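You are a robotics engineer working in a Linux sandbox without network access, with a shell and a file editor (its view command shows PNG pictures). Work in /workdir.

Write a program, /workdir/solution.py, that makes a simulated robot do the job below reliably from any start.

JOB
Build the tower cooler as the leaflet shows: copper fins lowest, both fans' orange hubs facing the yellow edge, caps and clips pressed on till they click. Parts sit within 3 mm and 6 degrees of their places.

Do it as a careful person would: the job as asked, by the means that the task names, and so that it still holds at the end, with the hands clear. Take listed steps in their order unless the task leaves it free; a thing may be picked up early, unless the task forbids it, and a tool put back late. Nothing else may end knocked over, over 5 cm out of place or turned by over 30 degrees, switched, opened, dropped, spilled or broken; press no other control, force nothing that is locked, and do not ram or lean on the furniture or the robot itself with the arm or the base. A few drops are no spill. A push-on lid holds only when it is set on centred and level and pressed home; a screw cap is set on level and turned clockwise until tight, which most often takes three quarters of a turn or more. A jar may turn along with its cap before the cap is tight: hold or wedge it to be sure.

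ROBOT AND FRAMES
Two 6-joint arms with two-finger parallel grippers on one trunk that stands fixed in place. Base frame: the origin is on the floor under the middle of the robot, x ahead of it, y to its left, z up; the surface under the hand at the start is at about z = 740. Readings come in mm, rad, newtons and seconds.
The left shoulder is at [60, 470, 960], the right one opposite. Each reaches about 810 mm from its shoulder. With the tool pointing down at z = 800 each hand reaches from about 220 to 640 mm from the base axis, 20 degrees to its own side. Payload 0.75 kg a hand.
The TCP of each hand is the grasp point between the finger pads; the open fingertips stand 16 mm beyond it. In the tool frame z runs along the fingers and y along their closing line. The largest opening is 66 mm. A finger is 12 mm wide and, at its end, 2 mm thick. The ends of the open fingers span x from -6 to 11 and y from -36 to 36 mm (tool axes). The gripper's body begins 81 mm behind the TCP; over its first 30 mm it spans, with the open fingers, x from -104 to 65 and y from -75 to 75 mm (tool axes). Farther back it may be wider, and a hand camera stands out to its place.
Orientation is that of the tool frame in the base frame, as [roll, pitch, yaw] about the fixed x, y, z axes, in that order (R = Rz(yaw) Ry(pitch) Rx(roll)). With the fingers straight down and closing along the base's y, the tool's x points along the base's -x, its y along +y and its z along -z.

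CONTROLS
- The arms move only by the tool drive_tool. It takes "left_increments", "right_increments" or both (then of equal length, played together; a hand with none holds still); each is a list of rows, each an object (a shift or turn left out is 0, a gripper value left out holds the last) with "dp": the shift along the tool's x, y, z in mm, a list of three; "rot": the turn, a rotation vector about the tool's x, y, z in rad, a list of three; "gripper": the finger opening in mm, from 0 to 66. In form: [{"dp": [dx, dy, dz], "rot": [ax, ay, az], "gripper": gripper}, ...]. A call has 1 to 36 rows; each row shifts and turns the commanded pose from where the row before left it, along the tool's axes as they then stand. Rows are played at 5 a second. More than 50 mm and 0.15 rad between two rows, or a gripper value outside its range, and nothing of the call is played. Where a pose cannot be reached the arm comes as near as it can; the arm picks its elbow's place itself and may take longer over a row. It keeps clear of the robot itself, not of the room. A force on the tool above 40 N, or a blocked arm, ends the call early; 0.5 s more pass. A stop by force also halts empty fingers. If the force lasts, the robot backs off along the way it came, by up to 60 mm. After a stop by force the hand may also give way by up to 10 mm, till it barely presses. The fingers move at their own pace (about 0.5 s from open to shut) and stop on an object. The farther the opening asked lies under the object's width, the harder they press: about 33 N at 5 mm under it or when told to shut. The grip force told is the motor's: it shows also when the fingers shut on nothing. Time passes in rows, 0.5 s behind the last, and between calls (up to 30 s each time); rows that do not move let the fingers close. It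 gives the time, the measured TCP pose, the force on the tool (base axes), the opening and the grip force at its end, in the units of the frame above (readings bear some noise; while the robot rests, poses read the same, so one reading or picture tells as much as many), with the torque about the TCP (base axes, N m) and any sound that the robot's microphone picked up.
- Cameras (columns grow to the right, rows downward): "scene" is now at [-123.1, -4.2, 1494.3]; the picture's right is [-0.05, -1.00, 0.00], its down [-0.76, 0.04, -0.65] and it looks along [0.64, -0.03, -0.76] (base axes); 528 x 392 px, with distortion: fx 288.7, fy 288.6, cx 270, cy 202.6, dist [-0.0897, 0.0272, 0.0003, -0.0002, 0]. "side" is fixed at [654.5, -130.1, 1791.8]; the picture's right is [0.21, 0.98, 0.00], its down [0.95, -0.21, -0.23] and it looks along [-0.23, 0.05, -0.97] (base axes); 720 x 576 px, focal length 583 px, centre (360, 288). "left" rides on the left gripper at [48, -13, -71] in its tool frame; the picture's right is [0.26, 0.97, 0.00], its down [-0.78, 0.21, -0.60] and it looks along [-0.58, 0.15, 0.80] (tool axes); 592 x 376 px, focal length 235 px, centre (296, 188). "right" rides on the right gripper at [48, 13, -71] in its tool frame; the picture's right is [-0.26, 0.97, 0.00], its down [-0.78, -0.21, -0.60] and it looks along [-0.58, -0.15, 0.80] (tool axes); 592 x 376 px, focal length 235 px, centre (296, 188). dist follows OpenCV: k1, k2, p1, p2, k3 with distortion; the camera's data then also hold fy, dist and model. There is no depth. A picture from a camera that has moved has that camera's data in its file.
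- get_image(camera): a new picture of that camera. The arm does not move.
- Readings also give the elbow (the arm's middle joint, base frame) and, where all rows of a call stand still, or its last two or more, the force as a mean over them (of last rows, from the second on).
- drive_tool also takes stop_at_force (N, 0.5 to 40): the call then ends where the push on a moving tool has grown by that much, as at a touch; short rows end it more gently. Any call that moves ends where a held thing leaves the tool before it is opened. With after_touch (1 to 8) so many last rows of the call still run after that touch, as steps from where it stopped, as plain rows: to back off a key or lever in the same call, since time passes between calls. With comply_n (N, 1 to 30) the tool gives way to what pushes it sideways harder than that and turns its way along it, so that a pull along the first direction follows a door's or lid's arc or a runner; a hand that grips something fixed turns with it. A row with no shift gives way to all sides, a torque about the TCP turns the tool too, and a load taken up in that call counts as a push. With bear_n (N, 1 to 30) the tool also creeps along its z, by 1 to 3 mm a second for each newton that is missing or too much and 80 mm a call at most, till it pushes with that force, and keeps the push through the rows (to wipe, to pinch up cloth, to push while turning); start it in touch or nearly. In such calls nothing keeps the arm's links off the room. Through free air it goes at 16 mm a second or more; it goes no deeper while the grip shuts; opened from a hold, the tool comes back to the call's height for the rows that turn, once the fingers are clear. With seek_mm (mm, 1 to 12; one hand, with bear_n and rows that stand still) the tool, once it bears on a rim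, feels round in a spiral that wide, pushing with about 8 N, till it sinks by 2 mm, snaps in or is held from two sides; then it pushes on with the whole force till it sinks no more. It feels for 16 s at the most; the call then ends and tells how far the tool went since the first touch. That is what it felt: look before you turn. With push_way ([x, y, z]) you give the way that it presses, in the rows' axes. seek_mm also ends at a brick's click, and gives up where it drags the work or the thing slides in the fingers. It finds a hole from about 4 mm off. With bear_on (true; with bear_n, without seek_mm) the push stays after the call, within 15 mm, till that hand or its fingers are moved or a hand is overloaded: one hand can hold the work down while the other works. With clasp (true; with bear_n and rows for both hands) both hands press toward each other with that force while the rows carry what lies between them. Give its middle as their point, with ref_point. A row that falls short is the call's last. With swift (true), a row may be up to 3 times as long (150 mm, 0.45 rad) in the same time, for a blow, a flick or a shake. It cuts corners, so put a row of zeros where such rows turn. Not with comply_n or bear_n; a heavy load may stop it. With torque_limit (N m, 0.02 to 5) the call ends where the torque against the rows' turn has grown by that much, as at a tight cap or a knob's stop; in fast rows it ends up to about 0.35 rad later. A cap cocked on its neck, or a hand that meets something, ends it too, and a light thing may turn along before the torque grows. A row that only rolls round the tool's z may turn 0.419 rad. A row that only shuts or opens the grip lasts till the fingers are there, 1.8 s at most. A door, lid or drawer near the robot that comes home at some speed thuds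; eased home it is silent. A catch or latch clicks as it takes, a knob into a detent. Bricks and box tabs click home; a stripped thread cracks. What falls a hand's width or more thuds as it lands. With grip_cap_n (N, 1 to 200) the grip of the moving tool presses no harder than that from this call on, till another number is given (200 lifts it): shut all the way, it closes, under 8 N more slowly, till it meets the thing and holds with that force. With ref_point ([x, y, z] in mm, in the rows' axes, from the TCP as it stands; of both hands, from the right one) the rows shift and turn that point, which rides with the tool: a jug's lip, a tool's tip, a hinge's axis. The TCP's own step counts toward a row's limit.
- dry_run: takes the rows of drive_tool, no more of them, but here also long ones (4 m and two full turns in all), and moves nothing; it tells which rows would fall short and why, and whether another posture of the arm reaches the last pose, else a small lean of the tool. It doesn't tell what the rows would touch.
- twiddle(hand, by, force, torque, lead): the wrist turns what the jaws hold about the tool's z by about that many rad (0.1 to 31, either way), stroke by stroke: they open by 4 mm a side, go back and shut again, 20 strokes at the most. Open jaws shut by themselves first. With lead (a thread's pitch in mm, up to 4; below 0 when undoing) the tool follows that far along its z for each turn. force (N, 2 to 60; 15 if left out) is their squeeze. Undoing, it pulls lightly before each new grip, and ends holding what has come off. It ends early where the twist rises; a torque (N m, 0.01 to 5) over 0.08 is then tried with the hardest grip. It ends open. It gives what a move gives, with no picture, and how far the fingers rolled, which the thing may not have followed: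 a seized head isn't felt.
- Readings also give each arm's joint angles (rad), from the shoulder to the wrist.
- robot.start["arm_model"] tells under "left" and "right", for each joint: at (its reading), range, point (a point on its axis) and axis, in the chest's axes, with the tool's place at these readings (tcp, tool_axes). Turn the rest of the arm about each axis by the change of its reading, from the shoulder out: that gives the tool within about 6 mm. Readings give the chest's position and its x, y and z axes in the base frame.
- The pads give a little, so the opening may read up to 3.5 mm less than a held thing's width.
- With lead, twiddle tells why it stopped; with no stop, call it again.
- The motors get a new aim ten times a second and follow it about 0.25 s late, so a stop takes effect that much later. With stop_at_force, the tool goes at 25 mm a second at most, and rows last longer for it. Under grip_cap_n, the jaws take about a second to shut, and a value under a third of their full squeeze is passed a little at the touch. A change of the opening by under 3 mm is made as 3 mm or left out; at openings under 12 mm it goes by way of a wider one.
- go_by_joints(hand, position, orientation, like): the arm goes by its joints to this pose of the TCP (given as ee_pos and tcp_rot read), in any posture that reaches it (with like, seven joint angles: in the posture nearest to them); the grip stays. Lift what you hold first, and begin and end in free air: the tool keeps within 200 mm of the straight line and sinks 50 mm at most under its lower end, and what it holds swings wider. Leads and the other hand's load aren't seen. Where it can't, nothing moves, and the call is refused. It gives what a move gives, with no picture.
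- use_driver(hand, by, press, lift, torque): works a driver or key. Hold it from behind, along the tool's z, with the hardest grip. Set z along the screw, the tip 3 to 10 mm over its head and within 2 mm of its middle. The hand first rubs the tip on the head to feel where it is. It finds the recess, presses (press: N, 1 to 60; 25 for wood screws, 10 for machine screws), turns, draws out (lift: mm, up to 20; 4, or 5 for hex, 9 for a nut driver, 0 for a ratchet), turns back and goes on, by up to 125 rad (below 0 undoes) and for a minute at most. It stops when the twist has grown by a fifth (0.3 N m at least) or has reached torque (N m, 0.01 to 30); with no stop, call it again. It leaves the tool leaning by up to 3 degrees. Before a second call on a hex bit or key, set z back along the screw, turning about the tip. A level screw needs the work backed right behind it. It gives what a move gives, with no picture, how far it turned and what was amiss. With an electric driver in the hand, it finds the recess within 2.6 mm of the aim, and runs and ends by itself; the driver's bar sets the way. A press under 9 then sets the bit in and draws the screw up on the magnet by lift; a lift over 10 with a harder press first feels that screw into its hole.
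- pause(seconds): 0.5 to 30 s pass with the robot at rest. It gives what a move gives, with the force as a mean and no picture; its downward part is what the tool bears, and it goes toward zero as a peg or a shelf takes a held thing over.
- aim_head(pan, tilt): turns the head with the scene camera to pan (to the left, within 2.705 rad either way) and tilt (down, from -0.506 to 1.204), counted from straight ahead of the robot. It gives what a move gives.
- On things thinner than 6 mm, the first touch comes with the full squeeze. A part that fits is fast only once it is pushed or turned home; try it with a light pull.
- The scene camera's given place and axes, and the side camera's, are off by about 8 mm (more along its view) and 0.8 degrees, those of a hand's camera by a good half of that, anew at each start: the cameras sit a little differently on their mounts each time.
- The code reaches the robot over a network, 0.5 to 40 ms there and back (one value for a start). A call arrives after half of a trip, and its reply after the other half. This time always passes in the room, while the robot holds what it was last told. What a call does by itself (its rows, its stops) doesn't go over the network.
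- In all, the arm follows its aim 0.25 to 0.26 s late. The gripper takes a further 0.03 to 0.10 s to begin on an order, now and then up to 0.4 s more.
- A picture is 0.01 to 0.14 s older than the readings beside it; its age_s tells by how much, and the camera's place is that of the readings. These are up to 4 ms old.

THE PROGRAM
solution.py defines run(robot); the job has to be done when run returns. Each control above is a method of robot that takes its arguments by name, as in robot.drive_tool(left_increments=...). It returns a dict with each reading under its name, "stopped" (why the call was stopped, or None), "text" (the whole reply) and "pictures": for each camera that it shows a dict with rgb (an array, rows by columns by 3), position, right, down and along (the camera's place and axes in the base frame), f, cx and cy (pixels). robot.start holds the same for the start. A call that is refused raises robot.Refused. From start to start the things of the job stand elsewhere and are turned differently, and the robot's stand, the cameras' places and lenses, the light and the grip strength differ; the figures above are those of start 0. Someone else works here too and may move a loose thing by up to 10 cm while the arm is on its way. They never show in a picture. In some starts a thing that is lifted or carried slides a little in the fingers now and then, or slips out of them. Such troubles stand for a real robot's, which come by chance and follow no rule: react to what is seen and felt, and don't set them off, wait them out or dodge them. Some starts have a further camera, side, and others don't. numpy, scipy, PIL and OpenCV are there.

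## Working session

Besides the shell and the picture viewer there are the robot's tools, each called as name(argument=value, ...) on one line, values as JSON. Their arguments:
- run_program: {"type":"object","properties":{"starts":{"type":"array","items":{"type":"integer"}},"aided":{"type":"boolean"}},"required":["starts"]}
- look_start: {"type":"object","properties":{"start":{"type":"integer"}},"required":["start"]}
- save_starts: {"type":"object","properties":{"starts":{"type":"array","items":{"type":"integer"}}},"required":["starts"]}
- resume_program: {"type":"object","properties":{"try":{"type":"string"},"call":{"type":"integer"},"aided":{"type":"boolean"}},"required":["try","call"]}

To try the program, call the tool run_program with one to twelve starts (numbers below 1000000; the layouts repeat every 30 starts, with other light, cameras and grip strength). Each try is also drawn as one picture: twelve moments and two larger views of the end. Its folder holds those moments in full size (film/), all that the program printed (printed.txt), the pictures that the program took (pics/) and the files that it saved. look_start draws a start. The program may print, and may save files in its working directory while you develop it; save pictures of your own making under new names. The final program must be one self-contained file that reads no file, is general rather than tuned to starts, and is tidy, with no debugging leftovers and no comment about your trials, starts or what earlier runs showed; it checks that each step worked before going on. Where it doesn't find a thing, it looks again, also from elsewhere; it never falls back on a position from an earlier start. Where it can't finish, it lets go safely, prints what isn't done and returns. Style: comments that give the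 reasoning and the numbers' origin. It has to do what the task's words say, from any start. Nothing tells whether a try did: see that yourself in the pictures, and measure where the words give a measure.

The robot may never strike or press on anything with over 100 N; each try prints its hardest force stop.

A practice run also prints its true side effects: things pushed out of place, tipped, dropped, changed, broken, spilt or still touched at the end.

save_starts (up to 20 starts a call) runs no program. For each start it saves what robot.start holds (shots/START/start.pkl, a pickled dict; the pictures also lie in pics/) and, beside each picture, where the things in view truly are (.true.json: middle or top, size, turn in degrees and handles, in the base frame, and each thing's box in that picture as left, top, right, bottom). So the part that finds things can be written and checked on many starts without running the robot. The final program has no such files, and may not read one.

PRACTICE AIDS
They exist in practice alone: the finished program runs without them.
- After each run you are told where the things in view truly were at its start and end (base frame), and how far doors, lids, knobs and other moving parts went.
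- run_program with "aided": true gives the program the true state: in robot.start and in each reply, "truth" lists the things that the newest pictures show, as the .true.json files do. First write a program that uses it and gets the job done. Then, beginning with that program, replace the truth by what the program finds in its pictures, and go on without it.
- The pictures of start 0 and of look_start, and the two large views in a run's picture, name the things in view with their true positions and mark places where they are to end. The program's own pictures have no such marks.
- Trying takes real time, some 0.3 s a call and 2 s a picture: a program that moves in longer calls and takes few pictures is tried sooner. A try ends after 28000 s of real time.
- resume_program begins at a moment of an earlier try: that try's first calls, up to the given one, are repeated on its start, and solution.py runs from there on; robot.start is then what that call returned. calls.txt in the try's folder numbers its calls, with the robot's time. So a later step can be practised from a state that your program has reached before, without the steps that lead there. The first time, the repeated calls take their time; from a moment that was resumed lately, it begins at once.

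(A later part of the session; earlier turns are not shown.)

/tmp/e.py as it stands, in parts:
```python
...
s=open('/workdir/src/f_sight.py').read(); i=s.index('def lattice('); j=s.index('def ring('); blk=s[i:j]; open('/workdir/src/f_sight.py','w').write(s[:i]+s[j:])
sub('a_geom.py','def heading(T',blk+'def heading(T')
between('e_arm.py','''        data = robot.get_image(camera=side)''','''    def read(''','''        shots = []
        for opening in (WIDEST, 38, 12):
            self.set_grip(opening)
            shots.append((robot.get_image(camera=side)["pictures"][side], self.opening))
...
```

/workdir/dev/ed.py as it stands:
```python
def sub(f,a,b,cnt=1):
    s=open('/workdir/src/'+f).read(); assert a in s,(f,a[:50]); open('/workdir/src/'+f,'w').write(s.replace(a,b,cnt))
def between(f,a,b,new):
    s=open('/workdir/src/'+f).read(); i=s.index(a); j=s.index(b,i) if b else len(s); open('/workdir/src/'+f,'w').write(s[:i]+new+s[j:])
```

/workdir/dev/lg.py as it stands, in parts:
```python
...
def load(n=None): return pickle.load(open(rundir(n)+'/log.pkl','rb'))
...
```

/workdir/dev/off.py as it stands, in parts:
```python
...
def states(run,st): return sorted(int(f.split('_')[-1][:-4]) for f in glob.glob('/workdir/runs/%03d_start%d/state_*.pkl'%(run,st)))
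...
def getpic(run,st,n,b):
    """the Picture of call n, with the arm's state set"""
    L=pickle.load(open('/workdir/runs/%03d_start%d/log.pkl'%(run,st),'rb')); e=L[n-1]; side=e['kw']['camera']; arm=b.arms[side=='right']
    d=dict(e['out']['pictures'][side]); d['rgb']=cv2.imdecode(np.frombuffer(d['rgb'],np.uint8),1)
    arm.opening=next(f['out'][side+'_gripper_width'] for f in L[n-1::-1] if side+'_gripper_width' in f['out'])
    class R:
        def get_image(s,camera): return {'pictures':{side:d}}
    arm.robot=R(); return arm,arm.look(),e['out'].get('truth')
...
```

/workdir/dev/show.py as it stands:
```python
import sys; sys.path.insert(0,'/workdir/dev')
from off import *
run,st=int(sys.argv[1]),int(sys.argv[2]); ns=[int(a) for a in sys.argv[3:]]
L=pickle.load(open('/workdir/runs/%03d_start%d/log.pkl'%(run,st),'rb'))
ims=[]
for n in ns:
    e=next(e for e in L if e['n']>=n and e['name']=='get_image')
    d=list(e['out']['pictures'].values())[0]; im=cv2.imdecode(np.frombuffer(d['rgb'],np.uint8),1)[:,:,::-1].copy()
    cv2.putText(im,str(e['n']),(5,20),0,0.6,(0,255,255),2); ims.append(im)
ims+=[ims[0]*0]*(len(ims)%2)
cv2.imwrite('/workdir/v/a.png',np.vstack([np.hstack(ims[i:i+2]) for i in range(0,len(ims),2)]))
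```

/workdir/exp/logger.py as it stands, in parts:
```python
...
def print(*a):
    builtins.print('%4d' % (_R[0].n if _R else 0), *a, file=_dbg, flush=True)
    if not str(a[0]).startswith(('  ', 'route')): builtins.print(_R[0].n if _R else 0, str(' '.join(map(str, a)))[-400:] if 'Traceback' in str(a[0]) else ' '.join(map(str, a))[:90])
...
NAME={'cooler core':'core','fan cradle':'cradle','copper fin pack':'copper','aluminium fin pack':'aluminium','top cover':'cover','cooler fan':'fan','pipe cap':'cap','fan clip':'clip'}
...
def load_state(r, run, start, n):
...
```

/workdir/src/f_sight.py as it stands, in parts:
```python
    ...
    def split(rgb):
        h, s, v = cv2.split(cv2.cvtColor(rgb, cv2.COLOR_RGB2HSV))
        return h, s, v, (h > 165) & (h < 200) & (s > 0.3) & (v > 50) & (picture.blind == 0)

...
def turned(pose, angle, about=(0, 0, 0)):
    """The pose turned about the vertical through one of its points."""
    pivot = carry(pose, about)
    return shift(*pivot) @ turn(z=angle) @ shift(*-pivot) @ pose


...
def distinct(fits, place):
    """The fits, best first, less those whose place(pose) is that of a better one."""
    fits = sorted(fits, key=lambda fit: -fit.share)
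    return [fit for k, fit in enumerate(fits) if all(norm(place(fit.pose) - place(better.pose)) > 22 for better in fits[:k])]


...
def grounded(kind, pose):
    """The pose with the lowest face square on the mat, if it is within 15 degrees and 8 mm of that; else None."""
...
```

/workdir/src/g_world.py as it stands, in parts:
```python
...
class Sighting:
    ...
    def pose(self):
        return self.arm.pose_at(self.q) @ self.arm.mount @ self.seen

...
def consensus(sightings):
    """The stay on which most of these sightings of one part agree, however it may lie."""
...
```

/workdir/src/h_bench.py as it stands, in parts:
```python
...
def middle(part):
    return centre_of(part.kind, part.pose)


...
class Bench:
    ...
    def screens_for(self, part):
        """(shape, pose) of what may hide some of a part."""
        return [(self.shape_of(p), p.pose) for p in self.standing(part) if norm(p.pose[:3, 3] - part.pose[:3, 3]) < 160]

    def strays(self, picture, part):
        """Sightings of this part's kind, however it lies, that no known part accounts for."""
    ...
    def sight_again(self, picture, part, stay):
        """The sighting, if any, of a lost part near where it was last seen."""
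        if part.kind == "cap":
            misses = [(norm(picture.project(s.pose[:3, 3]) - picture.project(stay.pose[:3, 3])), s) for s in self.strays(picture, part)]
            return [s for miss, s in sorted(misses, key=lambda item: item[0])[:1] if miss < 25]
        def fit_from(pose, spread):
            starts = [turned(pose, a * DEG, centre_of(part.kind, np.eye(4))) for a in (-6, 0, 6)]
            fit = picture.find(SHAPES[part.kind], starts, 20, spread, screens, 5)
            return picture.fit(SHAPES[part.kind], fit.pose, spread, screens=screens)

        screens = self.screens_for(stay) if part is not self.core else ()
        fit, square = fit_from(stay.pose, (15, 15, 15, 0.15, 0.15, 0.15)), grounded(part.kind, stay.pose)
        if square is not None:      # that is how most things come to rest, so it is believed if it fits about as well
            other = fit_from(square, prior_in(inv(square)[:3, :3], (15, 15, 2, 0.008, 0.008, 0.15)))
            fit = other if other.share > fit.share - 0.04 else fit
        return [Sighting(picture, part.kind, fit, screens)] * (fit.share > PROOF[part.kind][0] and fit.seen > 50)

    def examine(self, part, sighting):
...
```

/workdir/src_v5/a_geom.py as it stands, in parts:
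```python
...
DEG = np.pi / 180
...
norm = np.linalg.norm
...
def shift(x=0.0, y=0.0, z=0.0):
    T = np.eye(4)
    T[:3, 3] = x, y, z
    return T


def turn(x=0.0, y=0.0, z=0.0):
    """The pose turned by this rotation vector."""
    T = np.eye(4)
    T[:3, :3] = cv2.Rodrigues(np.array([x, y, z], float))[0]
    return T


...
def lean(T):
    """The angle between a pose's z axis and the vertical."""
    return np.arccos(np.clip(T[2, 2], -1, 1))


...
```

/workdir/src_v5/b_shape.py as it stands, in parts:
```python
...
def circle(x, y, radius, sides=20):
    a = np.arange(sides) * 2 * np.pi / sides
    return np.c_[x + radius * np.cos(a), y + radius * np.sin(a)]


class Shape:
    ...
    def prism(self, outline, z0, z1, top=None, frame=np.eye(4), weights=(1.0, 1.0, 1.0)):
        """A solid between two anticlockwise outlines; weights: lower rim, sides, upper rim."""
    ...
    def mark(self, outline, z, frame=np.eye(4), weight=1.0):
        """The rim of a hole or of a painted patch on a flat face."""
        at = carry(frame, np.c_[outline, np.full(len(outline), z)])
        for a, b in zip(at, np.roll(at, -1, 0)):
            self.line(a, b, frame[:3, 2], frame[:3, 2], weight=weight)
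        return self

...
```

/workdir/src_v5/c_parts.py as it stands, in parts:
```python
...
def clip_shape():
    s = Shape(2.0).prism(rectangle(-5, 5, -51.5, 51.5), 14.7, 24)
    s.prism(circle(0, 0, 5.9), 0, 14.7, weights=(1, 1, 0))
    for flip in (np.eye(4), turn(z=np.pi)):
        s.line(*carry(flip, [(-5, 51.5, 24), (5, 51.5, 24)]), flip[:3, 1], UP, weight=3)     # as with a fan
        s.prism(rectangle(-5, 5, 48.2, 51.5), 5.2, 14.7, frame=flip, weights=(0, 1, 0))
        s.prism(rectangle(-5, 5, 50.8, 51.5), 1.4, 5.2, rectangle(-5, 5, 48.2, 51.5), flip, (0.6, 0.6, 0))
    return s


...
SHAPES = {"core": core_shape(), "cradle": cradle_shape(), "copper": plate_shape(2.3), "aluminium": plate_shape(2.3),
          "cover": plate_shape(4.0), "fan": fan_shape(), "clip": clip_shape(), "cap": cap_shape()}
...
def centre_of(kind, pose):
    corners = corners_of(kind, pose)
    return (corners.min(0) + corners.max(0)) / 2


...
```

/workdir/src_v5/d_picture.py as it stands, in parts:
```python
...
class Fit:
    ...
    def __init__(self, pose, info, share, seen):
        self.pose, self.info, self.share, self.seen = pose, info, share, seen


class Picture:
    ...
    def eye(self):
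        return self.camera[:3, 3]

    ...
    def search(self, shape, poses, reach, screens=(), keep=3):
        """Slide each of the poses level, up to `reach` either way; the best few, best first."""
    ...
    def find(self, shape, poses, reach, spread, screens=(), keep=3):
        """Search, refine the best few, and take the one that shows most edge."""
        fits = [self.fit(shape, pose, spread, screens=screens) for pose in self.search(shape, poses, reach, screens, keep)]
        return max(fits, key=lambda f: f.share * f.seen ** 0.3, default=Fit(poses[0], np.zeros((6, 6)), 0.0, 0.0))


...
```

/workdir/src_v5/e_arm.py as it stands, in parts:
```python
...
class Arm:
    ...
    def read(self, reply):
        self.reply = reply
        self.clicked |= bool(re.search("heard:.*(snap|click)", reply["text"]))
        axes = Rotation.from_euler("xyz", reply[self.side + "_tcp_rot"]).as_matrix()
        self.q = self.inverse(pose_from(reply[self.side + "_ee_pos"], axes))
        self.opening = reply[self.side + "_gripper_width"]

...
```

```bash
cd /workdir && cat runs/02[67]_*/debug.txt runs/04[01]_*/debug.txt 2>/dev/null | grep -E "   pick " | python -c "
import sys,re,collections,numpy as np
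d=collections.defaultdict(list)
for l in sys.stdin:
    m=re.search(r'pick (\w+) \w+ pitch (\S+) skew (\S+) .*width (\S+) (\S+) (\S+)',l)
    if m: d[(m[1],m[5],m[3]!='0' and m[3]!='-0')].append(round(float(m[4])-float(m[5]),1))
for k,v in sorted(d.items()): v=sorted(v); print(k,len(v),v[:3],np.median(v),v[-6:])
"; cat runs/02[67]_*/debug.txt runs/04[01]_*/debug.txt | grep "   took" | awk '{print $NF}' | sort -n | uniq -c | head -20
```

```text
('aluminium', '44.1', False) 112 [-1.3, -1.3, -1.3] -1.2 [-1.2, -1.2, -1.2, -1.2, -1.2, -1.2]
('cap', '12', False) 136 [-1.9, -1.6, -1.5] -1.2 [-0.9, -0.9, -0.9, -0.9, -0.9, -0.9]
('clip', '10', False) 2 [-1.2, 0.9] -0.14999999999999997 [-1.2, 0.9]
('clip', '12', False) 6 [-1.4, -1.2, -1.2] -1.15 [-1.4, -1.2, -1.2, -1.1, -1.1, -1.0]
('clip', '24', False) 12 [-15.4, -0.5, -0.5] -0.3 [-0.3, -0.3, -0.2, -0.2, -0.2, -0.2]
('clip', '9.3', False) 60 [-9.3, -9.3, -9.3] -0.5 [-0.3, -0.3, -0.3, -0.3, -0.3, -0.3]
('clip', '9.3', True) 4 [-9.3, -9.3, -9.3] -9.3 [-9.3, -9.3, -9.3, -0.5]
('copper', '44.1', False) 55 [-1.3, -1.3, -1.3] -1.2 [-1.0, -1.0, -1.0, -1.0, -0.9, -0.9]
('core', '39', False) 146 [0.7, 0.7, 0.7] 0.8 [1.0, 1.0, 1.0, 1.0, 1.0, 1.0]
('core', '40', False) 14 [-0.5, -0.4, -0.4] -0.35 [-0.3, -0.3, -0.2, -0.2, 0.0, 0.0]
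('core', '6', False) 21 [-0.5, -0.4, -0.4] -0.3 [-0.3, -0.2, -0.2, -0.1, -0.1, -0.1]
('cover', '44.1', False) 29 [-1.3, -1.3, -1.3] -1.2 [-1.2, -1.2, -1.2, -1.2, -1.2, -1.1]
('cover', '44.1', True) 8 [-1.5, -1.2, -1.2] -1.0 [-1.2, -1.1, -0.9, -0.9, -0.5, -0.3]
('cradle', '3.6', False) 1 [-1.1] -1.1 [-1.1]
('cradle', '44.1', False) 51 [-1.3, -1.3, -1.3] -1.1 [-1.0, -1.0, -1.0, -0.9, -0.8, -0.8]
('cradle', '44.1', True) 2 [-1.2, -1.1] -1.15 [-1.2, -1.1]
('fan', '25', False) 82 [-1.1, -1.1, -1.0] -0.9 [-0.8, -0.8, -0.6, -0.6, -0.6, -0.6]
('fan', '25', True) 6 [-0.9, -0.9, -0.6] -0.5 [-0.9, -0.9, -0.6, -0.4, -0.4, 1.9]
      1 0.0
      2 8.7
     13 8.8
     12 8.9
     13 9.0
      1 10.6
      1 10.7
```

```bash
cd /workdir && for s in 0 1 2 3 4 5 6 7 8 9; do grep -E "DROP (clip|cradle)" -A14 runs/041_start$s/debug.txt | grep -E "DROP|examine" | sed "s/^/$s /" | cut -c1-170; done
```

```text
0   87 DROP cradle [ 450. -158.  881.]
0   95    examine cradle [ 449.79 -159.21  750.75] 1 [(0.87, True), (0.92, True), (0.92, True)] 0.0
0  587 DROP clip [ 477. -393.  869.]
0  596    examine clip [ 475.98 -393.87  757.72] 97 [(0.87, True), (0.83, True), (0.88, True)] 0.0
2   70 DROP cradle [472. -91. 815.]
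2   79    examine cradle [471.56 -91.42 751.62] 1 [(0.91, True), (0.93, True), (0.9, True)] 0.0
3  845 DROP clip [ 462. -169.  917.]
3  853    examine clip [ 466.02 -180.31  746.43] 7 [(0.95, True), (0.81, False), (0.93, True)] 0.0
3  858    examine clip [329.58  51.86 765.23] 177 [(0.72, True)] 0.0
3  865    examine clip [ 461.97 -180.63  748.84] 8 [(0.92, True), (0.82, False), (0.93, True)] 0.0
4   62 DROP cradle [ 298. -209.  885.]
4   70    examine cradle [ 295.56 -194.75  750.11] 171 [(0.87, True), (0.88, True), (0.87, True)] 0.0
4   76    examine cradle [ 294.3  -195.21  749.81] 169 [(0.84, False), (0.87, True), (0.87, True)] 0.0
4   82    examine cradle [ 282.33 -152.97  789.95] 90 [(0.86, True)] 0.0
4  139    examine cradle [666.42 128.31 759.31] 154 [(0.74, True)] 0.0
4  148    examine cradle [ 337.31 -532.1   808.91] 99 [(0.75, True)] 0.0
4  167    examine cradle [334.19 320.55 793.79] 75 [(0.82, True)] 0.0
5   66 DROP cradle [317. -72. 849.]
5   75    examine cradle [315.99 -71.9  751.02] 1 [(0.88, True), (0.91, True), (0.88, True)] 0.0
5  746 DROP clip [402. -82. 893.]
5  754    examine clip [413.64 -86.72 745.19] 92 [(0.84, False), (0.87, True), (0.86, True)] 0.0
7   63 DROP cradle [ 519. -204.  883.]
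7   71    examine cradle [ 511.51 -209.33  764.28] 16 [(0.86, True), (0.91, True), (0.88, True)] 0.0
7  757 DROP clip [ 555. -156.  889.]
7  765    examine clip [ 570.18 -165.07  744.14] 100 [(0.85, True), (0.81, True), (0.88, True)] 0.0
8  114 DROP cradle [ 416. -230.  791.]
8  123    examine cradle [ 415.55 -230.06  750.55] 0 [(0.87, True), (0.91, True), (0.9, True)] 0.0
8  811 DROP clip [ 304. -201.  887.]
8  819    examine clip [ 260.3  -179.9   745.24] 94 [(0.91, True), (0.89, True), (0.9, True)] 0.0
9  744 DROP clip [462. -50. 937.]
9  752    examine clip [423.77 -68.85 753.08] 95 [(0.87, True), (0.86, True), (0.78, True)] 0.0
```

```bash
cd /workdir && grep -E "   took .* 10\.[67]" runs/02[67]_*/debug.txt runs/04[01]_*/debug.txt | cut -c1-200; grep -E "pick clip .*width (0\.0|8\.6 24)" runs/02[67]_*/debug.txt runs/04[01]_*/debug.txt | cut -c1-200
```

```text
runs/027_start22/debug.txt: 723    took [-1.34 -1.13  0.03  0.4  -0.22  0.36] 10.6
runs/041_start9/debug.txt: 712    took [-0.04  2.04  1.14  0.13  0.23 -0.19] 10.7
runs/026_start10/debug.txt: 808    pick clip right pitch 29 skew 0 miss [-0.27 -0.66 -1.06] width 8.6 24 33.6
runs/026_start13/debug.txt: 687    pick clip right pitch 0 skew 0 miss [-0.08 -0.27  0.09] width 0.0 9.3 25.5
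runs/026_start13/debug.txt: 697    pick clip right pitch 8 skew 0 miss [-0.07  0.36  0.34] width 0.0 9.3 25.6
runs/026_start13/debug.txt: 707    pick clip right pitch 0 skew 0 miss [0.3  0.47 0.35] width 0.0 9.3 25.3
runs/026_start13/debug.txt: 717    pick clip right pitch 8 skew 0 miss [0.18 0.08 0.17] width 0.0 9.3 25.3
runs/026_start13/debug.txt: 727    pick clip right pitch 0 skew 0 miss [-0.19 -0.12  0.12] width 0.0 9.3 25.8
runs/026_start13/debug.txt: 737    pick clip right pitch 0 skew 12 miss [ 1.09  0.92 -0.49] width 0.0 9.3 25.7
runs/026_start13/debug.txt: 747    pick clip right pitch 0 skew 12 miss [-0.95 -0.02  0.21] width 0.0 9.3 26.2
runs/026_start13/debug.txt: 757    pick clip right pitch 8 skew 0 miss [ 0.44 -0.08  0.7 ] width 0.0 9.3 25.8
runs/026_start13/debug.txt: 767    pick clip right pitch 0 skew 0 miss [ 0.37  1.68 -0.01] width 0.0 9.3 26.1
runs/026_start13/debug.txt: 777    pick clip right pitch 0 skew 12 miss [-0.46 -0.72  0.7 ] width 0.0 9.3 25.8
runs/026_start13/debug.txt: 787    pick clip right pitch 8 skew 0 miss [-0.09 -1.35 -0.94] width 0.0 9.3 25.8
runs/026_start13/debug.txt: 797    pick clip right pitch 0 skew 0 miss [ 0.06  0.07 -0.37] width 0.0 9.3 25.6
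```

```bash
cd /workdir && grep -B6 -A22 -E "^ 712    took" runs/041_start9/debug.txt | cut -c1-170; grep -B4 -A22 -E "^ 723    took" runs/027_start22/debug.txt | cut -c1-170;  python dev/show.py 41 9 704 706 714 718
```

```text
 698    pick clip right pitch 0 skew 0 miss [-0.85 -0.84 -0.4 ] width 8.8 9.3 32.6
 700    load clip 0.69 91 [-0.54 -0.02  0.23  0.51 -0.46  0.26]
 700    meeting right [430.   0. 950.] 59.99999999999999 45.0
 702    load clip 0.62 92 [ 0.83 -0.26 -0.56 -0.72  0.11 -0.32]
 704    sees 0.91 180 [ 0.43 -0.14  0.47 -0.44  0.67  0.04]
 706    sees 0.91 164 [ 0.18 -0.12  0.44  0.    0.04  0.04]
 712    took [-0.04  2.04  1.14  0.13  0.23 -0.19] 10.7
 716    load clip 0.9 149 [ 0.38 -0.01  1.72  0.09 -0.8  -0.71]
 716    vantage 0.85 [ 24.78 -75.05  -3.34]
 718    load clip 0.85 147 [-0.17  0.08 -0.04  0.15  0.52 -0.07]
 718    measure core 0.77 380 [-1.2   0.35 -0.12  0.08  0.13 -0.19] [0.   0.71 0.67]
 725    hover h 2 miss [-0.19  0.41  1.29]
 726    sinks to 5.0: 5.3 [-1.27  0.74 -0.21 -0.07  0.07] False
 727    stir 5.3 -> 0.4 [1.14 0.41] [1.4, -0.1, 0.2] False
 728    push 6 [ 1.35  0.32 -0.82] [1.5, -3.7, 8.1] 10.7 False
 729    push 9 [ 1.36  0.22 -0.91] [1.5, -2.2, 13.5] 10.7 False
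 730    heard: snap
 730    push 12 [ 1.56  0.13 -1.71] [2.3, -2.1, 12.1] 10.7 True
 732   STEP 15 clip
 735    measure clip 0.84 236 [ 0.42 -0.96  0.3   0.04 -0.01 -0.06] [0.95 0.89]
 737    measure clip 0.73 240 [ 0.64  0.17  0.17 -0.01 -0.01  0.11] [0.95 0.83]
 741    pick clip right pitch 8 skew 0 miss [ 1.63 -0.67  0.36] width 8.8 9.3 33.1
 743    load clip 0.7 71 [ 0.11 -0.21 -0.38 -0.44  0.01  0.16]
 743    meeting right [330.   0. 950.] 59.99999999999999 45.0
 744 DROP clip [462. -50. 937.]
 745    heard: thud
 745 Once more, as the clip was let fall.
 752    examine clip [423.77 -68.85 753.08] 95 [(0.87, True), (0.86, True), (0.78, True)] 0.0
 754    measure clip 0.79 150 [-0.06  0.2   0.19  0.42  0.46 -0.11] [0.9  0.89]
 711    meeting right [330.   0. 950.] 59.99999999999999 45.0
 713    load clip 0.75 84 [-0.95 -0.11  0.25 -0.61  0.43 -0.28]
 715    sees 0.87 186 [ 0.34 -1.07 -1.22  0.17 -0.83  0.91]
 717    sees 0.82 209 [ 0.87  0.85  0.94 -0.16 -0.7   0.01]
 723    took [-1.34 -1.13  0.03  0.4  -0.22  0.36] 10.6
 727    load clip 0.66 126 [ 0.14 -0.48  0.75 -0.22 -0.47 -0.62]
 727    LOAD clip 0.82 117 [ 0.06  0.77  3.39  2.5  -1.1  -0.48]
 727    vantage 0.78 [ 24.98 -50.02  -0.95]
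 729    load clip 0.82 113 [ 0.3   0.18  0.15  0.17 -0.57 -0.12]
 729    measure core 0.72 299 [-2.2   1.49  0.83 -0.21  0.43  0.05] [0.   0.71 0.67]
 736    hover h 2 miss [ 1.29 -0.45  2.36]
 737    sinks to 5.0: 6.7 [ 0.11 -0.26  0.03  0.07 -0.24] False
 738    stir 6.7 -> 2.4 [0.63 0.24] [1.2, 0.1, 0.1] False
 739    push 6 [0.93 0.15 1.07] [1.4, -2.5, 8.7] 10.6 False
 740    push 9 [1.03 0.05 0.87] [1.1, -2.9, 14.2] 10.6 False
 741    heard: snap
 741    push 12 [ 1.14 -0.05 -0.13] [2.3, -3.0, 15.2] 10.6 True
 743   STEP 15 clip
 746    measure clip 0.75 235 [-3.48 -1.05  0.47 -0.23  0.88 -0.22] [0.95 0.83]
 748    measure clip 0.69 234 [ 0.48  0.83  0.55  0.03  1.18 -0.01] [0.9  0.83]
 752    pick clip right pitch 22 skew 0 miss [-0.96  0.51  0.37] width 8.9 9.3 33.7
 754    load clip 0.73 106 [-0.26 -0.13 -0.21  0.04 -0.09  0.24]
 754    meeting right [330.   0. 950.] 40.0 45.0
 756    load clip 0.73 106 [-0.2  -0.07  0.24  0.22 -0.17  0.22]
 756    LOAD clip 0.85 109 [ 1.86  1.89  0.71 -0.06  0.51  2.28]
 758    sees 0.84 180 [-1.69 -2.26 -2.39  0.6  -1.72 -0.86]
 760    sees 0.77 177 [ 0.61  0.31  0.14  0.   -0.37  0.09]
```

View /workdir/v/a.png

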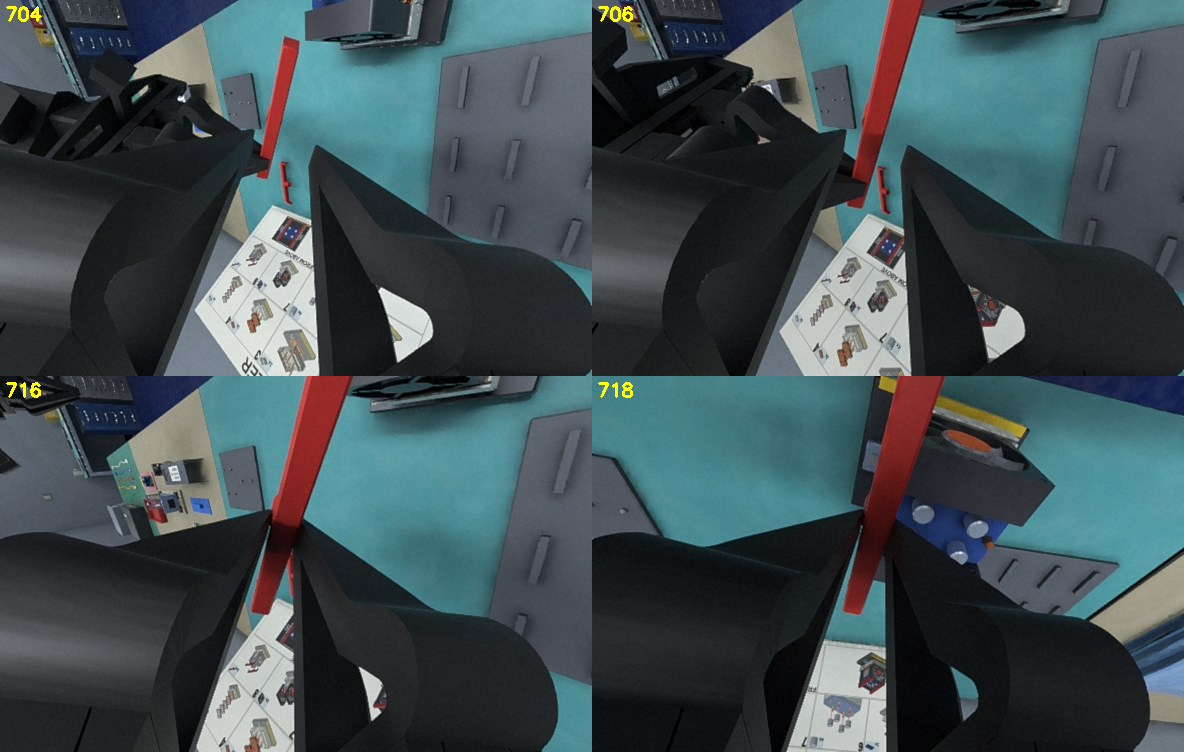

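```bash
cd /workdir && cat > /tmp/p1.py <<'EOF'
exec(open('/workdir/dev/ed.py').read())
sub('d_picture.py','''        self.pose, self.info, self.share, self.seen = pose, info, share, seen
''','''        self.pose, self.info, self.share, self.seen = pose, info, share, seen
        self.merit = share * seen ** 0.3    # of two poses that fit alike, the one that explains more is right
''')
sub('d_picture.py','key=lambda f: f.share * f.seen ** 0.3, default','key=lambda fit: fit.merit, default')
sub('f_sight.py','fits = sorted(fits, key=lambda fit: -fit.share)','fits = sorted(fits, key=lambda fit: -fit.merit)')
sub('c_parts.py','''    s.prism(circle(0, 0, 5.9), 0, 14.7, weights=(1, 1, 0))
''','''    s.prism(circle(0, 0, 5.9), 0, 14.7, weights=(1, 1, 0)).mark(circle(0, 0, 3.2, 12), 0, turn(x=np.pi))
''')
between('h_bench.py','''        def fit_from(pose, spread):''','''        if square is not None:      # that is how''','''
        def fit_from(pose, spread):
            starts = [turned(pose, a * DEG, centre) for a in (-6, 0, 6)]
            fit = picture.find(SHAPES[part.kind], starts, 20, spread, screens, 5)
            return picture.fit(SHAPES[part.kind], fit.pose, spread, screens=screens)

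        screens, centre = self.screens_for(stay) if part is not self.core else (), centre_of(part.kind, np.eye(4))
        # From some sides a clip or a cradle looks much the same whichever way up it is.
        rolled = [shift(*centre) @ turn(y=a * DEG) @ shift(*-centre) for a in {"clip": (0, 90, 180, 270), "cradle": (0, 180)}.get(part.kind, (0,))]
        fit = max((fit_from(stay.pose @ roll, (15, 15, 15, 0.15, 0.15, 0.15)) for roll in rolled), key=lambda fit: fit.merit)
        square = grounded(part.kind, fit.pose)
''')
EOF
python /tmp/p1.py; grep -n "def sight_again" -A26 src/h_bench.py | cut -c1-200; cat dev/ed.py
```

```text
179:    def sight_again(self, picture, part, stay):
180-        """The sighting, if any, of a lost part near where it was last seen."""
181-        if part.kind == "cap":
182-            misses = [(norm(picture.project(s.pose[:3, 3]) - picture.project(stay.pose[:3, 3])), s) for s in self.strays(picture, part)]
183-            return [s for miss, s in sorted(misses, key=lambda item: item[0])[:1] if miss < 25]
184-
185-        def fit_from(pose, spread):
186-            starts = [turned(pose, a * DEG, centre) for a in (-6, 0, 6)]
187-            fit = picture.find(SHAPES[part.kind], starts, 20, spread, screens, 5)
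188-            return picture.fit(SHAPES[part.kind], fit.pose, spread, screens=screens)
189-
190-        screens, centre = self.screens_for(stay) if part is not self.core else (), centre_of(part.kind, np.eye(4))
191-        # From some sides a clip or a cradle looks much the same whichever way up it is.
192-        rolled = [shift(*centre) @ turn(y=a * DEG) @ shift(*-centre) for a in {"clip": (0, 90, 180, 270), "cradle": (0, 180)}.get(part.kind, (0,))]
193-        fit = max((fit_from(stay.pose @ roll, (15, 15, 15, 0.15, 0.15, 0.15)) for roll in rolled), key=lambda fit: fit.merit)
194-        square = grounded(part.kind, fit.pose)
195-        if square is not None:      # that is how most things come to rest, so it is believed if it fits about as well
196-            other = fit_from(square, prior_in(inv(square)[:3, :3], (15, 15, 2, 0.008, 0.008, 0.15)))
197-            fit = other if other.share > fit.share - 0.04 else fit
198-        return [Sighting(picture, part.kind, fit, screens)] * (fit.share > PROOF[part.kind][0] and fit.seen > 50)
199-
200-    def examine(self, part, sighting):
201-        """Whether further views bear out this sighting of a lost part; if so it gets its new pose."""
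202-        sightings = [sighting]
203-        stay = consensus(sightings)
204-        for k in range(3):
205-            for picture in filter(None, (self.view(*view) for view in self.closer_views(stay, k))):
def sub(f,a,b,cnt=1):
    s=open('/workdir/src/'+f).read(); assert a in s,(f,a[:50]); open('/workdir/src/'+f,'w').write(s.replace(a,b,cnt))
def between(f,a,b,new):
    s=open('/workdir/src/'+f).read(); i=s.index(a); j=s.index(b,i) if b else len(s); open('/workdir/src/'+f,'w').write(s[:i]+new+s[j:])
```

```bash
cd /workdir && cat > dev/lies.py <<'EOF'
import sys; sys.path.insert(0,'/workdir/dev')
from off import *
import off
def case(run,st,kind,n0,n1):
    b=load_state(None,run,st,max(n for n in states(run,st) if n<=n0))
    L=pickle.load(open('/workdir/runs/%03d_start%d/log.pkl'%(run,st),'rb'))
    ns=[e['n'] for e in L if n0<=e['n']<=n1 and e['name']=='get_image']
    part=[p for p in b.loose if p.kind==kind]
    arm,pic,tr=getpic(run,st,ns[0],b)
    drop=[l for l in open('/workdir/runs/%03d_start%d/debug.txt'%(run,st)) if 'DROP '+kind in l][0]
    # the dropped one: remove each candidate in turn is not needed, take the one the run picked
    picks=[p for p in part]
    b.loose=[p for p in b.loose if p.kind!=kind]; part=part[0]
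    ss=b.strays(pic,part)
    place=np.array([float(x) for x in drop.split('[')[1].split(']')[0].split()])
    ss=sorted(ss,key=lambda s:norm((s.pose[:3,3]-place)[:2]))[:1]
    print(run,st,kind,'first',[(round(lean(s.pose)/DEG),round(s.share,2)) for s in ss],end=' ')
    stay=consensus(ss)
    for n in ns[1:]:
        arm,pic,tr=getpic(run,st,n,b); new=b.sight_again(pic,part,stay); ss+=new; stay=consensus(ss)
        print([(round(lean(s.pose)/DEG),round(s.share,2)) for s in new],end=' ')
    print('->',round(lean(stay.pose)/DEG),middle(stay).round(1),len(stay.sightings),[(t['centre'],t['tilt']) for t in tr if NAME.get(t['name'])==kind])
for c in [(3,'clip',847,853),(4,'cradle',63,70),(0,'clip',589,596),(5,'clip',748,754),(7,'clip',759,765),(8,'clip',813,819),(9,'clip',746,752),(7,'cradle',65,71),(0,'cradle',89,95),(2,'cradle',72,79),(5,'cradle',68,75),(8,'cradle',116,123)]:
    try: case(41,*c)
    except Exception as e: print(c,traceback.format_exc()[-300:])
EOF
time python dev/lies.py 2>&1 | cut -c1-260
```

```text
41 3 clip first [(179, 0.94)] [(178, 0.84)] [(179, 0.92)] -> 179 [ 462.7 -181.   751.3] 3 [([460.0, -186.0, 752.0], 180)]
41 4 cradle first [(5, 0.82)] [(1, 0.76)] [(7, 0.86)] -> 6 [ 294.5 -193.8  758. ] 3 [([298.0, -190.0, 756.0], 5)]
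41 0 clip first [(99, 0.87)] [(97, 0.83)] [(96, 0.88)] -> 97 [ 476.  -393.9  757.7] 3 [([472.0, -395.0, 757.0], 90)]
41 5 clip first [(80, 0.84)] [(92, 0.85)] [(92, 0.84)] -> 92 [413.6 -86.7 745.5] 2 [([414.0, -85.0, 746.0], 96)]
41 7 clip first [(107, 0.86)] [(100, 0.81)] [(102, 0.88)] -> 101 [ 570.2 -165.2  744.3] 3 [([570.0, -167.0, 746.0], 96)]
41 8 clip first [(97, 0.91)] [(94, 0.89)] [(95, 0.88)] -> 95 [ 260.3 -179.9  745.3] 3 [([341.0, -23.0, 856.0], 0)]
41 9 clip first [(95, 0.86)] [(96, 0.87)] [(93, 0.79)] -> 95 [423.7 -68.9 753.3] 3 [([331.0, 30.0, 856.0], 0)]
41 7 cradle first [(15, 0.86)] [(16, 0.91)] [(16, 0.88)] -> 16 [ 511.5 -209.3  764.3] 3 [([511.0, -211.0, 764.0], 15)]
41 0 cradle first [(1, 0.87)] [(0, 0.9)] [(0, 0.92)] -> 1 [ 449.8 -159.2  750.8] 3 [([444.0, -160.0, 751.0], 0)]
41 2 cradle first [(1, 0.91)] [(0, 0.93)] [(1, 0.9)] -> 1 [471.6 -91.4 751.6] 3 [([473.0, -93.0, 751.0], 0)]
41 5 cradle first [(1, 0.88)] [(0, 0.91)] [(0, 0.88)] -> 1 [316.  -71.9 751. ] 3 [([317.0, -71.0, 751.0], 0)]
41 8 cradle first [(1, 0.87)] [(0, 0.91)] [(0, 0.9)] -> 0 [ 415.6 -230.1  750.6] 3 [([408.0, -229.0, 751.0], 0)]
real	0m17.375s
user	0m17.148s
sys	0m0.406s
```

```bash
cd /workdir && cat runs/041_start2/printed.txt | cut -c1-120 | head -24; tail -30 runs/041_start2/debug.txt | head -12 | cut -c1-160; cat runs/041_start1/printed.txt | cut -c1-120 | head -20; ls runs/041_start2/state* | tr '\n' ' ' | sed 's/runs.041_start2.//g'; cat dev/sim.py | head -40 | cut -c1-200
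```

```text
70 DROP cradle [472. -91. 815.]
71 Once more, as the cradle was let fall.
389 DROP aluminium [479. 358. 864.]
390 Once more, as the aluminium was let fall.
447 Once more, as the cover is not where it was.
453 Once more, as no way to set the cap aside.
453 Once more, as no way to set the cap aside.
453 Once more, as no way to set the cap aside.
453 Once more, as no way to set the cap aside.
453 Once more, as no way to set the cap aside.
453 Once more, as no way to set the cap aside.
453 Once more, as no way to set the cap aside.
453 Once more, as no way to set the cap aside.
453 Once more, as no way to set the cap aside.
453 Once more, as no way to set the cap aside.
453 Once more, as no way to set the cap aside.
453 FAIL the cover could not be put on
459 built 7 cpu 69
 416    sinks to 16.8: 19.7 [-0.32 -0.35  0.38 -0.07 -0.  ] False
 417    sinks to -3.0: 0.8 [-0.46 -0.42  0.17 -0.01  0.01] False
 420    measure core 0.79 260 [ 0.18 -0.22 -0.01 -0.08  0.01 -0.09] [0.17 0.14 0.42]
 420    over_seat aluminium 0.85 126 0 [-0.38  0.57  0.91 -0.26 -0.03  0.05]
 420    near [-0.38  0.57  0.91 -0.26 -0.03  0.05]
 420   STEP 7 cover
 423    measure fan 0.93 186 [-0.26  1.04 -0.71  0.04 -0.08 -0.08] [1.   0.78]
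 425    measure fan 0.99 114 [-0.2  -0.45  0.49 -0.19  0.1   0.01] [1.   0.65]
 429    pick fan right pitch 0 skew 0 miss [ 0.11 -0.37  0.11] width 24.2 25 28.0
 431    load fan 0.99 91 [ 0.55  0.12  1.15  0.15 -0.22  0.12]
 433    load fan 0.97 91 [-0.05 -0.04  0.02 -0.03 -0.   -0.02]
 435    put miss [1.38 0.51 0.67]
99 Once more, as the right arm stopped in row 7 (right hand): the held thing left the tool.
106 Once more, as no way to set the cap aside.
106 Once more, as no way to set the cap aside.
106 Once more, as no way to set the cap aside.
106 Once more, as no way to set the cap aside.
106 Once more, as no way to set the cap aside.
106 Once more, as no way to set the cap aside.
106 Once more, as no way to set the cap aside.
106 Once more, as no way to set the cap aside.
106 Once more, as no way to set the cap aside.
106 Once more, as no way to set the cap aside.
106 Once more, as no way to set the cap aside.
106 FAIL the cradle could not be put on
112 built 0 cpu 33
state_264.pkl state_287.pkl state_311.pkl state_333.pkl state_357.pkl state_378.pkl state_420.pkl state_453.pkl state_59.pkl """planning-only dry run of the job from saved survey states"""
import sys,os,glob,time,pickle,traceback
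os.chdir('/tmp')
for f in sorted(glob.glob('/workdir/src/[a-y]_*.py'))+['/workdir/exp/logger.py']: exec(compile(open(f).read(),f,'exec'))
sys.path.insert(0,'/workdir/dev'); from lay import layout
V='-v' in sys.argv; LOG=[]
def print(*a):
    if V: builtins.print(*a)
W=[0]
def follow(s,path,grip=None,free=True,delay=0,press=0):
    s.q=path[-1]; s.reply={s.side+'_force':0,s.side+'_grasp_force':0}
    if grip is not None: s.opening=s.grip=grip
def set_grip(s,o): s.grip=o; s.opening=o or (s.hold.width if s.load else W[0])
BL=dict(rgb=np.zeros((376,592,3),np.uint8),f=235,cx=296,cy=188); P0=Picture(BL,np.eye(4))
def look(s):
    p=copy.copy(P0); p.camera=s.pose@s.mount; return p
Arm.follow,Arm.set_grip,Arm.look=follow,set_grip,look
Bench.look=lambda s,a:a.look(); Bench.measure=lambda s,*a,**k:True
def rl(s,a): a.picture=a.look(); return a.picture
Handler.regard_load=rl; Fitter.vantage=lambda s,a,T,p:T
rf=Handler.reach_for
def reach_for(s,arm,part,grip,above=20):
    arm.reply={arm.side+'_grasp_force':0}; W[0]=grip.hold.width; LOG.append('%s%s%s%s'%(arm.side[0].upper(),part.kind[:3],'%+d'%round(grip.pitch/DEG) if grip.pitch else '','s%d'%round(grip.skew/DEG) i
Handler.reach_for=reach_for
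pt=Handler.put
def put(s,*a): LOG[-1]+='_'; pt(s,*a)
Handler.put=put
ho=Handler.hand_over
def hand_over(s,*a): W[0]=10; LOG[-1]+='>'; ho(s,*a)
Handler.hand_over=hand_over
def haul(s,arm,grip,place):
    s.reach_for(arm,s.core,grip,97); s.mat|=footprint('core',s.core.pose,12); LOG[-1]+='w%d:%d'%(grip.hold.width,norm((place-s.core.pose[:3,3])[:2])); s.core.pose=shift(*(place-s.core.pose[:3,3])[:2])
Hauler.haul=haul
def push(s,arm,*a): arm.clicked=True
Fitter.push=push; Fitter.works_down=lambda *a: True; Fitter.over_seat=lambda s,a,k,seat:s.core.pose@seat
nd=Handler.nudge
def nudge(s,p):
    r=nd(s,p); LOG.append('NUDGE%s%s'%(p.kind[:3],r)); return r
Handler.nudge=nudge
Fitter.creep=lambda *a: 0
```

```bash
cd /workdir && cat src/e_arm.py | cut -c1-220
```

```text
# ======================================================================================
# The arms.  Link sizes and joint ranges are those of robot.start["arm_model"].
# ======================================================================================
TABLE = 740.0
CRUISE = TABLE + 140    # hands and loads travel above this: the finished tower is 126 high
WIDEST = 66.0
UPPER_ARM, FOREARM, HAND, ELBOW_BEND = 305.85, 300.0, 199.75, 0.19596
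REACH = 598.0           # of the wrist's centre, a little short of the stretched arm
# The robot keeps these points of a hand (x, y, z in the tool frame) at least so far ahead of its
# trunk, unless they are above it; both from dry runs.
TRUNK_LIMITS, TRUNK_TOP = np.array([(0, 0, 15, 175), (0, 75, -90, 175), (0, -75, -90, 175), (0, 0, -HAND, 210)]), 1040.0
JOINT_AXES = (2, 1, 1, 2, 1, 2)
JOINT_RANGES = np.array([[-2.9, -1.7, 0.1, -2.9, 0.15, -2.9], [2.9, 1.22, 3.0, 2.9, 2.1, 2.9]])
# A joint stands still until its aim is this far ahead of it (measured by coming to the same
# pose from both sides).
PLAY = np.array([3.5, 11.5, 6.0, 2.5, 1.0, 4.5]) * 1e-3

STIFFNESS = np.array([87, 290, 190, 77, 200, 40]) * 1e3     # N mm per rad, from the joints' lag under a known pull


class Trouble(Exception):
    """Something did not go as planned; the step is begun again from what can be seen."""


class Failure(Exception):
    """The job cannot be finished."""


def pose_from(position, axes):
    T = shift(*position)
    T[:3, :3] = Rotation.from_matrix(axes).as_matrix()
    return T


def camera_pose(data):
    return pose_from(data["position"], np.c_[data["right"], data["down"], data["along"]])


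def pointing_down(yaw, pitch=0.0):
    """The tool's axes when its camera looks toward `yaw` and its tips swing that way by `pitch`."""
    return turn(z=yaw) @ turn(y=np.pi - pitch)


def sag(q):
    """How far the joints hang from their aims under the arm's own weight (measured)."""
    return np.array([0, 6 + 15 * np.sin(q[1] + ELBOW_BEND) + 6 * np.sin(q[1] + q[2]), 8.5, 0, -2, 0]) * 1e-3


class Arm:
    """Poses are true ones: `errors` (six joint zeros, a shift of the shoulder and a misfit of the
    hand, all learnt from pictures) stand between them and the joint readings q."""

    def __init__(self, robot, side):
        self.robot, self.side = robot, side
        self.shoulder = np.array([60.0, 470.0 if side == "left" else -470.0, 960.0])
        self.errors = np.zeros(15)
        self.load = None        # the part in the fingers
        self.grasp = None       # that part's pose in the tool frame
        self.held = None        # the pose that was planned
        self.taken = None       # and the one in which it was taken, or was last seen to have slipped to
        self.hold = None        # how it is held
        self.picture = None     # the first picture with it
        self.clicked = False    # whether a click was heard since this was last cleared
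        self.read(robot.pause(seconds=0.5))
        self.aim, self.grip = self.q - sag(self.q), self.opening     # what the motors were last told
        shots = []
        for opening in (WIDEST, 38, 12):
            self.set_grip(opening)
            shots.append((robot.get_image(camera=side)["pictures"][side], self.opening))
        self.told_mount = inv(self.chain(self.q)[-1]) @ camera_pose(shots[-1][0])
        self.mount = camera_mount(shots, self.told_mount)

    def read(self, reply):
        self.reply = reply
        self.clicked |= bool(re.search("heard:.*(snap|click)", reply["text"]))
        axes = Rotation.from_euler("xyz", reply[self.side + "_tcp_rot"]).as_matrix()
        self.q = self.inverse(pose_from(reply[self.side + "_ee_pos"], axes))
        self.opening = reply[self.side + "_gripper_width"]

    # ---- kinematics
    def chain(self, q):
        """The frames of the six joints and of the tool."""
        waist = shift(*self.shoulder) @ turn(z=q[0])
        shoulder = waist @ turn(y=q[1] + ELBOW_BEND)
        elbow = shoulder @ shift(z=UPPER_ARM) @ turn(y=q[2] - ELBOW_BEND)
        forearm = elbow @ turn(z=q[3])
        wrist = forearm @ shift(z=FOREARM) @ turn(y=q[4])
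        hand = wrist @ turn(z=q[5])
        return waist, shoulder, elbow, forearm, wrist, hand, hand @ shift(z=HAND)

    def inverse(self, T):
        w = T[:3, 3] - HAND * T[:3, 2] - self.shoulder
        d, waist, rise = norm(w), np.arctan2(w[1], w[0]), np.arctan2(np.hypot(w[0], w[1]), w[2])
        upper = rise - np.arccos(np.clip((UPPER_ARM ** 2 + d * d - FOREARM ** 2) / (2 * UPPER_ARM * d), -1, 1))
        fore = rise + np.arccos(np.clip((FOREARM ** 2 + d * d - UPPER_ARM ** 2) / (2 * FOREARM * d), -1, 1))
        M = (turn(z=waist) @ turn(y=fore))[:3, :3].T @ T[:3, :3]
        return np.array([waist, upper - ELBOW_BEND, fore - upper + ELBOW_BEND, np.arctan2(M[1, 2], M[0, 2]),
                         np.arccos(np.clip(M[2, 2], -1, 1)), np.arctan2(M[2, 1], -M[2, 0])])

    def pose_at(self, q):
        return shift(*self.errors[6:9]) @ self.chain(q + self.errors[:6])[-1] @ step(self.errors[9:])

    @property
    def pose(self):
        return self.pose_at(self.q)

    def joints_for(self, T):
        return self.inverse(shift(*-self.errors[6:9]) @ T @ inv(step(self.errors[9:]))) - self.errors[:6]

    def stretch(self, T):
        """How far the wrist's centre is from the shoulder at this pose."""
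        return norm(T[:3, 3] - HAND * T[:3, 2] - self.shoulder - self.errors[6:9])

    def reaches(self, T, spare=0.0):
        """`spare` is kept in hand for corrections: mm of reach, and a hundredth as many rad."""
        x, _, z = carry(T, TRUNK_LIMITS[:, :3]).T
        if self.stretch(T) > REACH - spare or ((x < TRUNK_LIMITS[:, 3] + spare) & (z < TRUNK_TOP)).any():
            return False
        q = self.joints_for(T)
        return bool((q > JOINT_RANGES[0] + spare / 100).all() and (q < JOINT_RANGES[1] - spare / 100).all())

    def drawn_in(self, T):
        """The pose moved level toward the shoulder as far as is needed to reach it."""
        w = T[:3, 3] - HAND * T[:3, 2] - self.shoulder - self.errors[6:9]
        excess = norm(w[:2]) - np.sqrt(max((REACH - 3) ** 2 - w[2] ** 2, 1.0))
        return shift(*-unit(w[:2]) * max(excess, 0.0)) @ T

    def strain(self, q, force):
        """How far the joints' aims must lead for the fingertips to exert this force."""
        frames = self.chain(q)
        tips = carry(frames[-1], TIP)
        return np.array([np.cross(tips - T[:3, 3], force) @ T[:3, k] for T, k in zip(frames, JOINT_AXES)]) / STIFFNESS

    # ---- motion
    def drive(self, aims, grip=None, delay=0, **options):
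        """Send joint aims as rows, and a new opening after `delay` of them.  A call that ends early
        or falls short leaves the aim unknown."""
        T, rows, firsts = self.chain(self.aim)[-1], [], []
        for q in aims:
            firsts.append(len(rows))
            goal, excess = self.chain(q)[-1], np.inf
            while excess > 1:
                d = offset(T, goal)
                excess = max(norm(d[:3]) / 48, norm(d[3:]) / 0.145, 1)
                d = np.r_[(d[:3] / excess).round(1), (d[3:] / excess).round(3)]     # so that rounding cannot add up
                rows.append({"dp": d[:3].tolist(), "rot": d[3:].tolist()})
                T = T @ step(d)
        if grip is not None:
            rows[firsts[delay]]["gripper"] = self.grip = float(grip)
        self.aim = self.inverse(T)
        for i in range(0, len(rows), 36):
            self.read(self.robot.drive_tool(**{self.side + "_increments": rows[i:i + 36]}, **options))
            if self.reply["stopped"] or "out of reach" in self.reply["text"]:
                self.aim = self.q - sag(self.q)
                raise Trouble("the %s arm %s" % (self.side, (self.reply["stopped"] or "fell short").split(";")[0]))
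        if self.load is not None and not self.holds_on():
            raise Trouble("the %s has left the fingers" % self.load.kind)

    def take(self, part, grip, grasp):
        self.load, self.hold, self.held, self.taken, self.grasp = part, grip.hold, grip.held, grasp, grasp

    def holds_on(self):
        return self.opening > 0.6 * self.hold.width - 1

    def follow(self, path, grip=None, free=True, delay=0, press=0.0):
        """Go through these joint readings, pressing down with so many newtons.  A joint that has to move
        or to press is aimed ahead by its play; any other at the middle of it, where friction holds it still."""
        lead, aims = np.zeros(6), []
        for before, q in zip([self.q] + path, path):
            lead, strain = np.clip(lead + (q - before) / 1e-3, -1, 1), self.strain(q, -press * UP)
            aims.append(q - sag(q) + strain + np.clip(np.rint(lead * 0.7) + strain / 0.01, -1, 1) * PLAY)
        self.drive(aims + [aims[-1]] * (len(aims) > 2), grip, delay)
        if free:
            # What is left over in free air shows that the robot's aim isn't quite where we take it to be.
            # Low down, a large miss may as well come from touching something.
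            miss, most = self.q - path[-1], 0.3 if self.lowest(self.pose) > CRUISE - 50 else 0.03
            self.aim = self.aim + np.clip(miss, -most, most) * np.where(np.abs(miss) > 0.03, 0.9, 0.7 * (np.abs(lead) > 0.7))

    def paced(self, corners, pace):
        """Rows along a chain of joint readings, at most `pace` mm and pace / 320 rad each."""
        corners = np.array(corners)
        poses = [self.chain(q)[-1] for q in corners]
        steps = [max(norm(d[:3]), 320 * norm(d[3:]), 1e-6) for d in map(offset, poses, poses[1:])]
        way = np.r_[0, np.cumsum(steps)]
        n = int(np.ceil(way[-1] / pace))
        speed = np.minimum(1, np.minimum(np.arange(n + 2) + 1, n + 2 - np.arange(n + 2)) / 3) if n > 1 else np.ones(1)
        speed = np.insert(speed, len(speed) // 2, np.ones(max(0, int(np.ceil(way[-1] / pace - speed.sum())))))
        marks = np.cumsum(speed) / speed.sum() * way[-1]
        return list(np.array([np.interp(marks, way, column) for column in corners.T]).T)

    def straight(self, A, B):
        """Joint readings along the straight way from A to B."""
        d = offset(A, B)
        n = int(max(norm(d[:3]) / 8, norm(d[3:]) / 0.05)) + 1
        return [self.joints_for(self.drawn_in(A @ step(d * k / n))) if k < n else self.joints_for(B) for k in range(1, n + 1)]

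    def move(self, *poses, pace=25.0, grip=None, free=True, press=0.0):
        """Go in straight lines through these poses."""
        if not self.reaches(poses[-1], -5):
            raise Trouble("the %s arm cannot reach a pose" % self.side)
        corners = [self.q]
        for A, B in zip((self.pose,) + poses, poses):
            corners += self.straight(A, B)
        if np.abs(np.diff(corners, axis=0)).max() > 0.5:
            raise Trouble("the %s wrist would have to flip" % self.side)
        self.follow(self.paced(corners, pace), grip, free and not press, press=press)

    def set_grip(self, opening, **options):
        self.drive([self.aim] * 4, opening, **options)

    def relax(self):
        """Stop pressing on whatever is touched."""
        self.drive([self.q - sag(self.q)] * 2)

    def lowest(self, T):
        """The height of the lowest point of the hand or its load."""
        points = hand_points(self.opening)
        if self.load is not None:
            points = np.vstack([points] + [carry(self.grasp, corners) for _, _, corners in SHAPES[self.load.kind].solids])
        return carry(T, points)[:, 2].min()

    def raised(self, T, floor=CRUISE):
        return self.drawn_in(shift(z=max(0.0, floor - self.lowest(T))) @ T)

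    def travel(self, T, grip=None, floor=CRUISE):
        """Rise, swing over by the joints (which keeps the wrist inside its range), and come down."""
        if not self.reaches(T, -5):
            raise Trouble("the %s arm cannot reach a pose" % self.side)
        here = self.pose
        start, end = self.raised(here, floor), self.raised(T, floor)
        q0, q1 = self.joints_for(start), self.joints_for(end)
        over = [self.joints_for(self.raised(self.pose_at(q0 + (q1 - q0) * t), floor)) for t in np.linspace(0, 1, 13)[1:]]
        corners = [self.q] + self.straight(here, start) + over + self.straight(end, T)
        path = self.paced(corners, 40.0 if self.load is None else 30.0)
        # The fingers move only when they are clear of everything.
        self.follow(path, grip, delay=next((k for k, q in enumerate(path) if self.lowest(self.pose_at(q)) > floor - 15), 0))

    def park(self):
        """Fold up beside the work, where the other arm never comes."""
        rest = shift(270, self.shoulder[1] * 1.1, 960) @ pointing_down(0.0)
        if norm(self.pose[:3, 3] - rest[:3, 3]) > 60:
            self.travel(rest)

    # ---- looking
    def look(self):
        data = self.robot.get_image(camera=self.side)["pictures"][self.side]
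        self.q = self.inverse(camera_pose(data) @ inv(self.told_mount))
        picture = Picture(data, self.pose @ self.mount)
        picture.blind = picture.outline(finger_shape(self.opening), self.pose, 3)
        picture.arm, picture.q = self, self.q
        return picture

    def viewpoint(self, target, distance, yaw=None, pitch=0.0, floor=CRUISE):
        """A pose that shows `target` in the clear band above the fingers, as nearly as wished."""
        outward = np.arctan2(*(np.asarray(target[:2]) - self.shoulder[:2])[::-1])
        ray = self.mount[:3, :3] @ unit([0.0, -0.46, 1.0])
        for more in np.arange(0, 60, 5) * DEG:
            for share in (1.0, 0.6, 0.3, 0.0):
                T = pointing_down(outward + share * wrap((outward if yaw is None else yaw) - outward), pitch + more)
                sight = T[:3, :3] @ ray
                T[:3, 3] = target - distance * sight - T[:3, :3] @ self.mount[:3, 3]
                T[:3, 3] += sight * max(0.0, floor - self.lowest(T)) / sight[2]
                if self.reaches(T, 3):
                    return T
        return None
```

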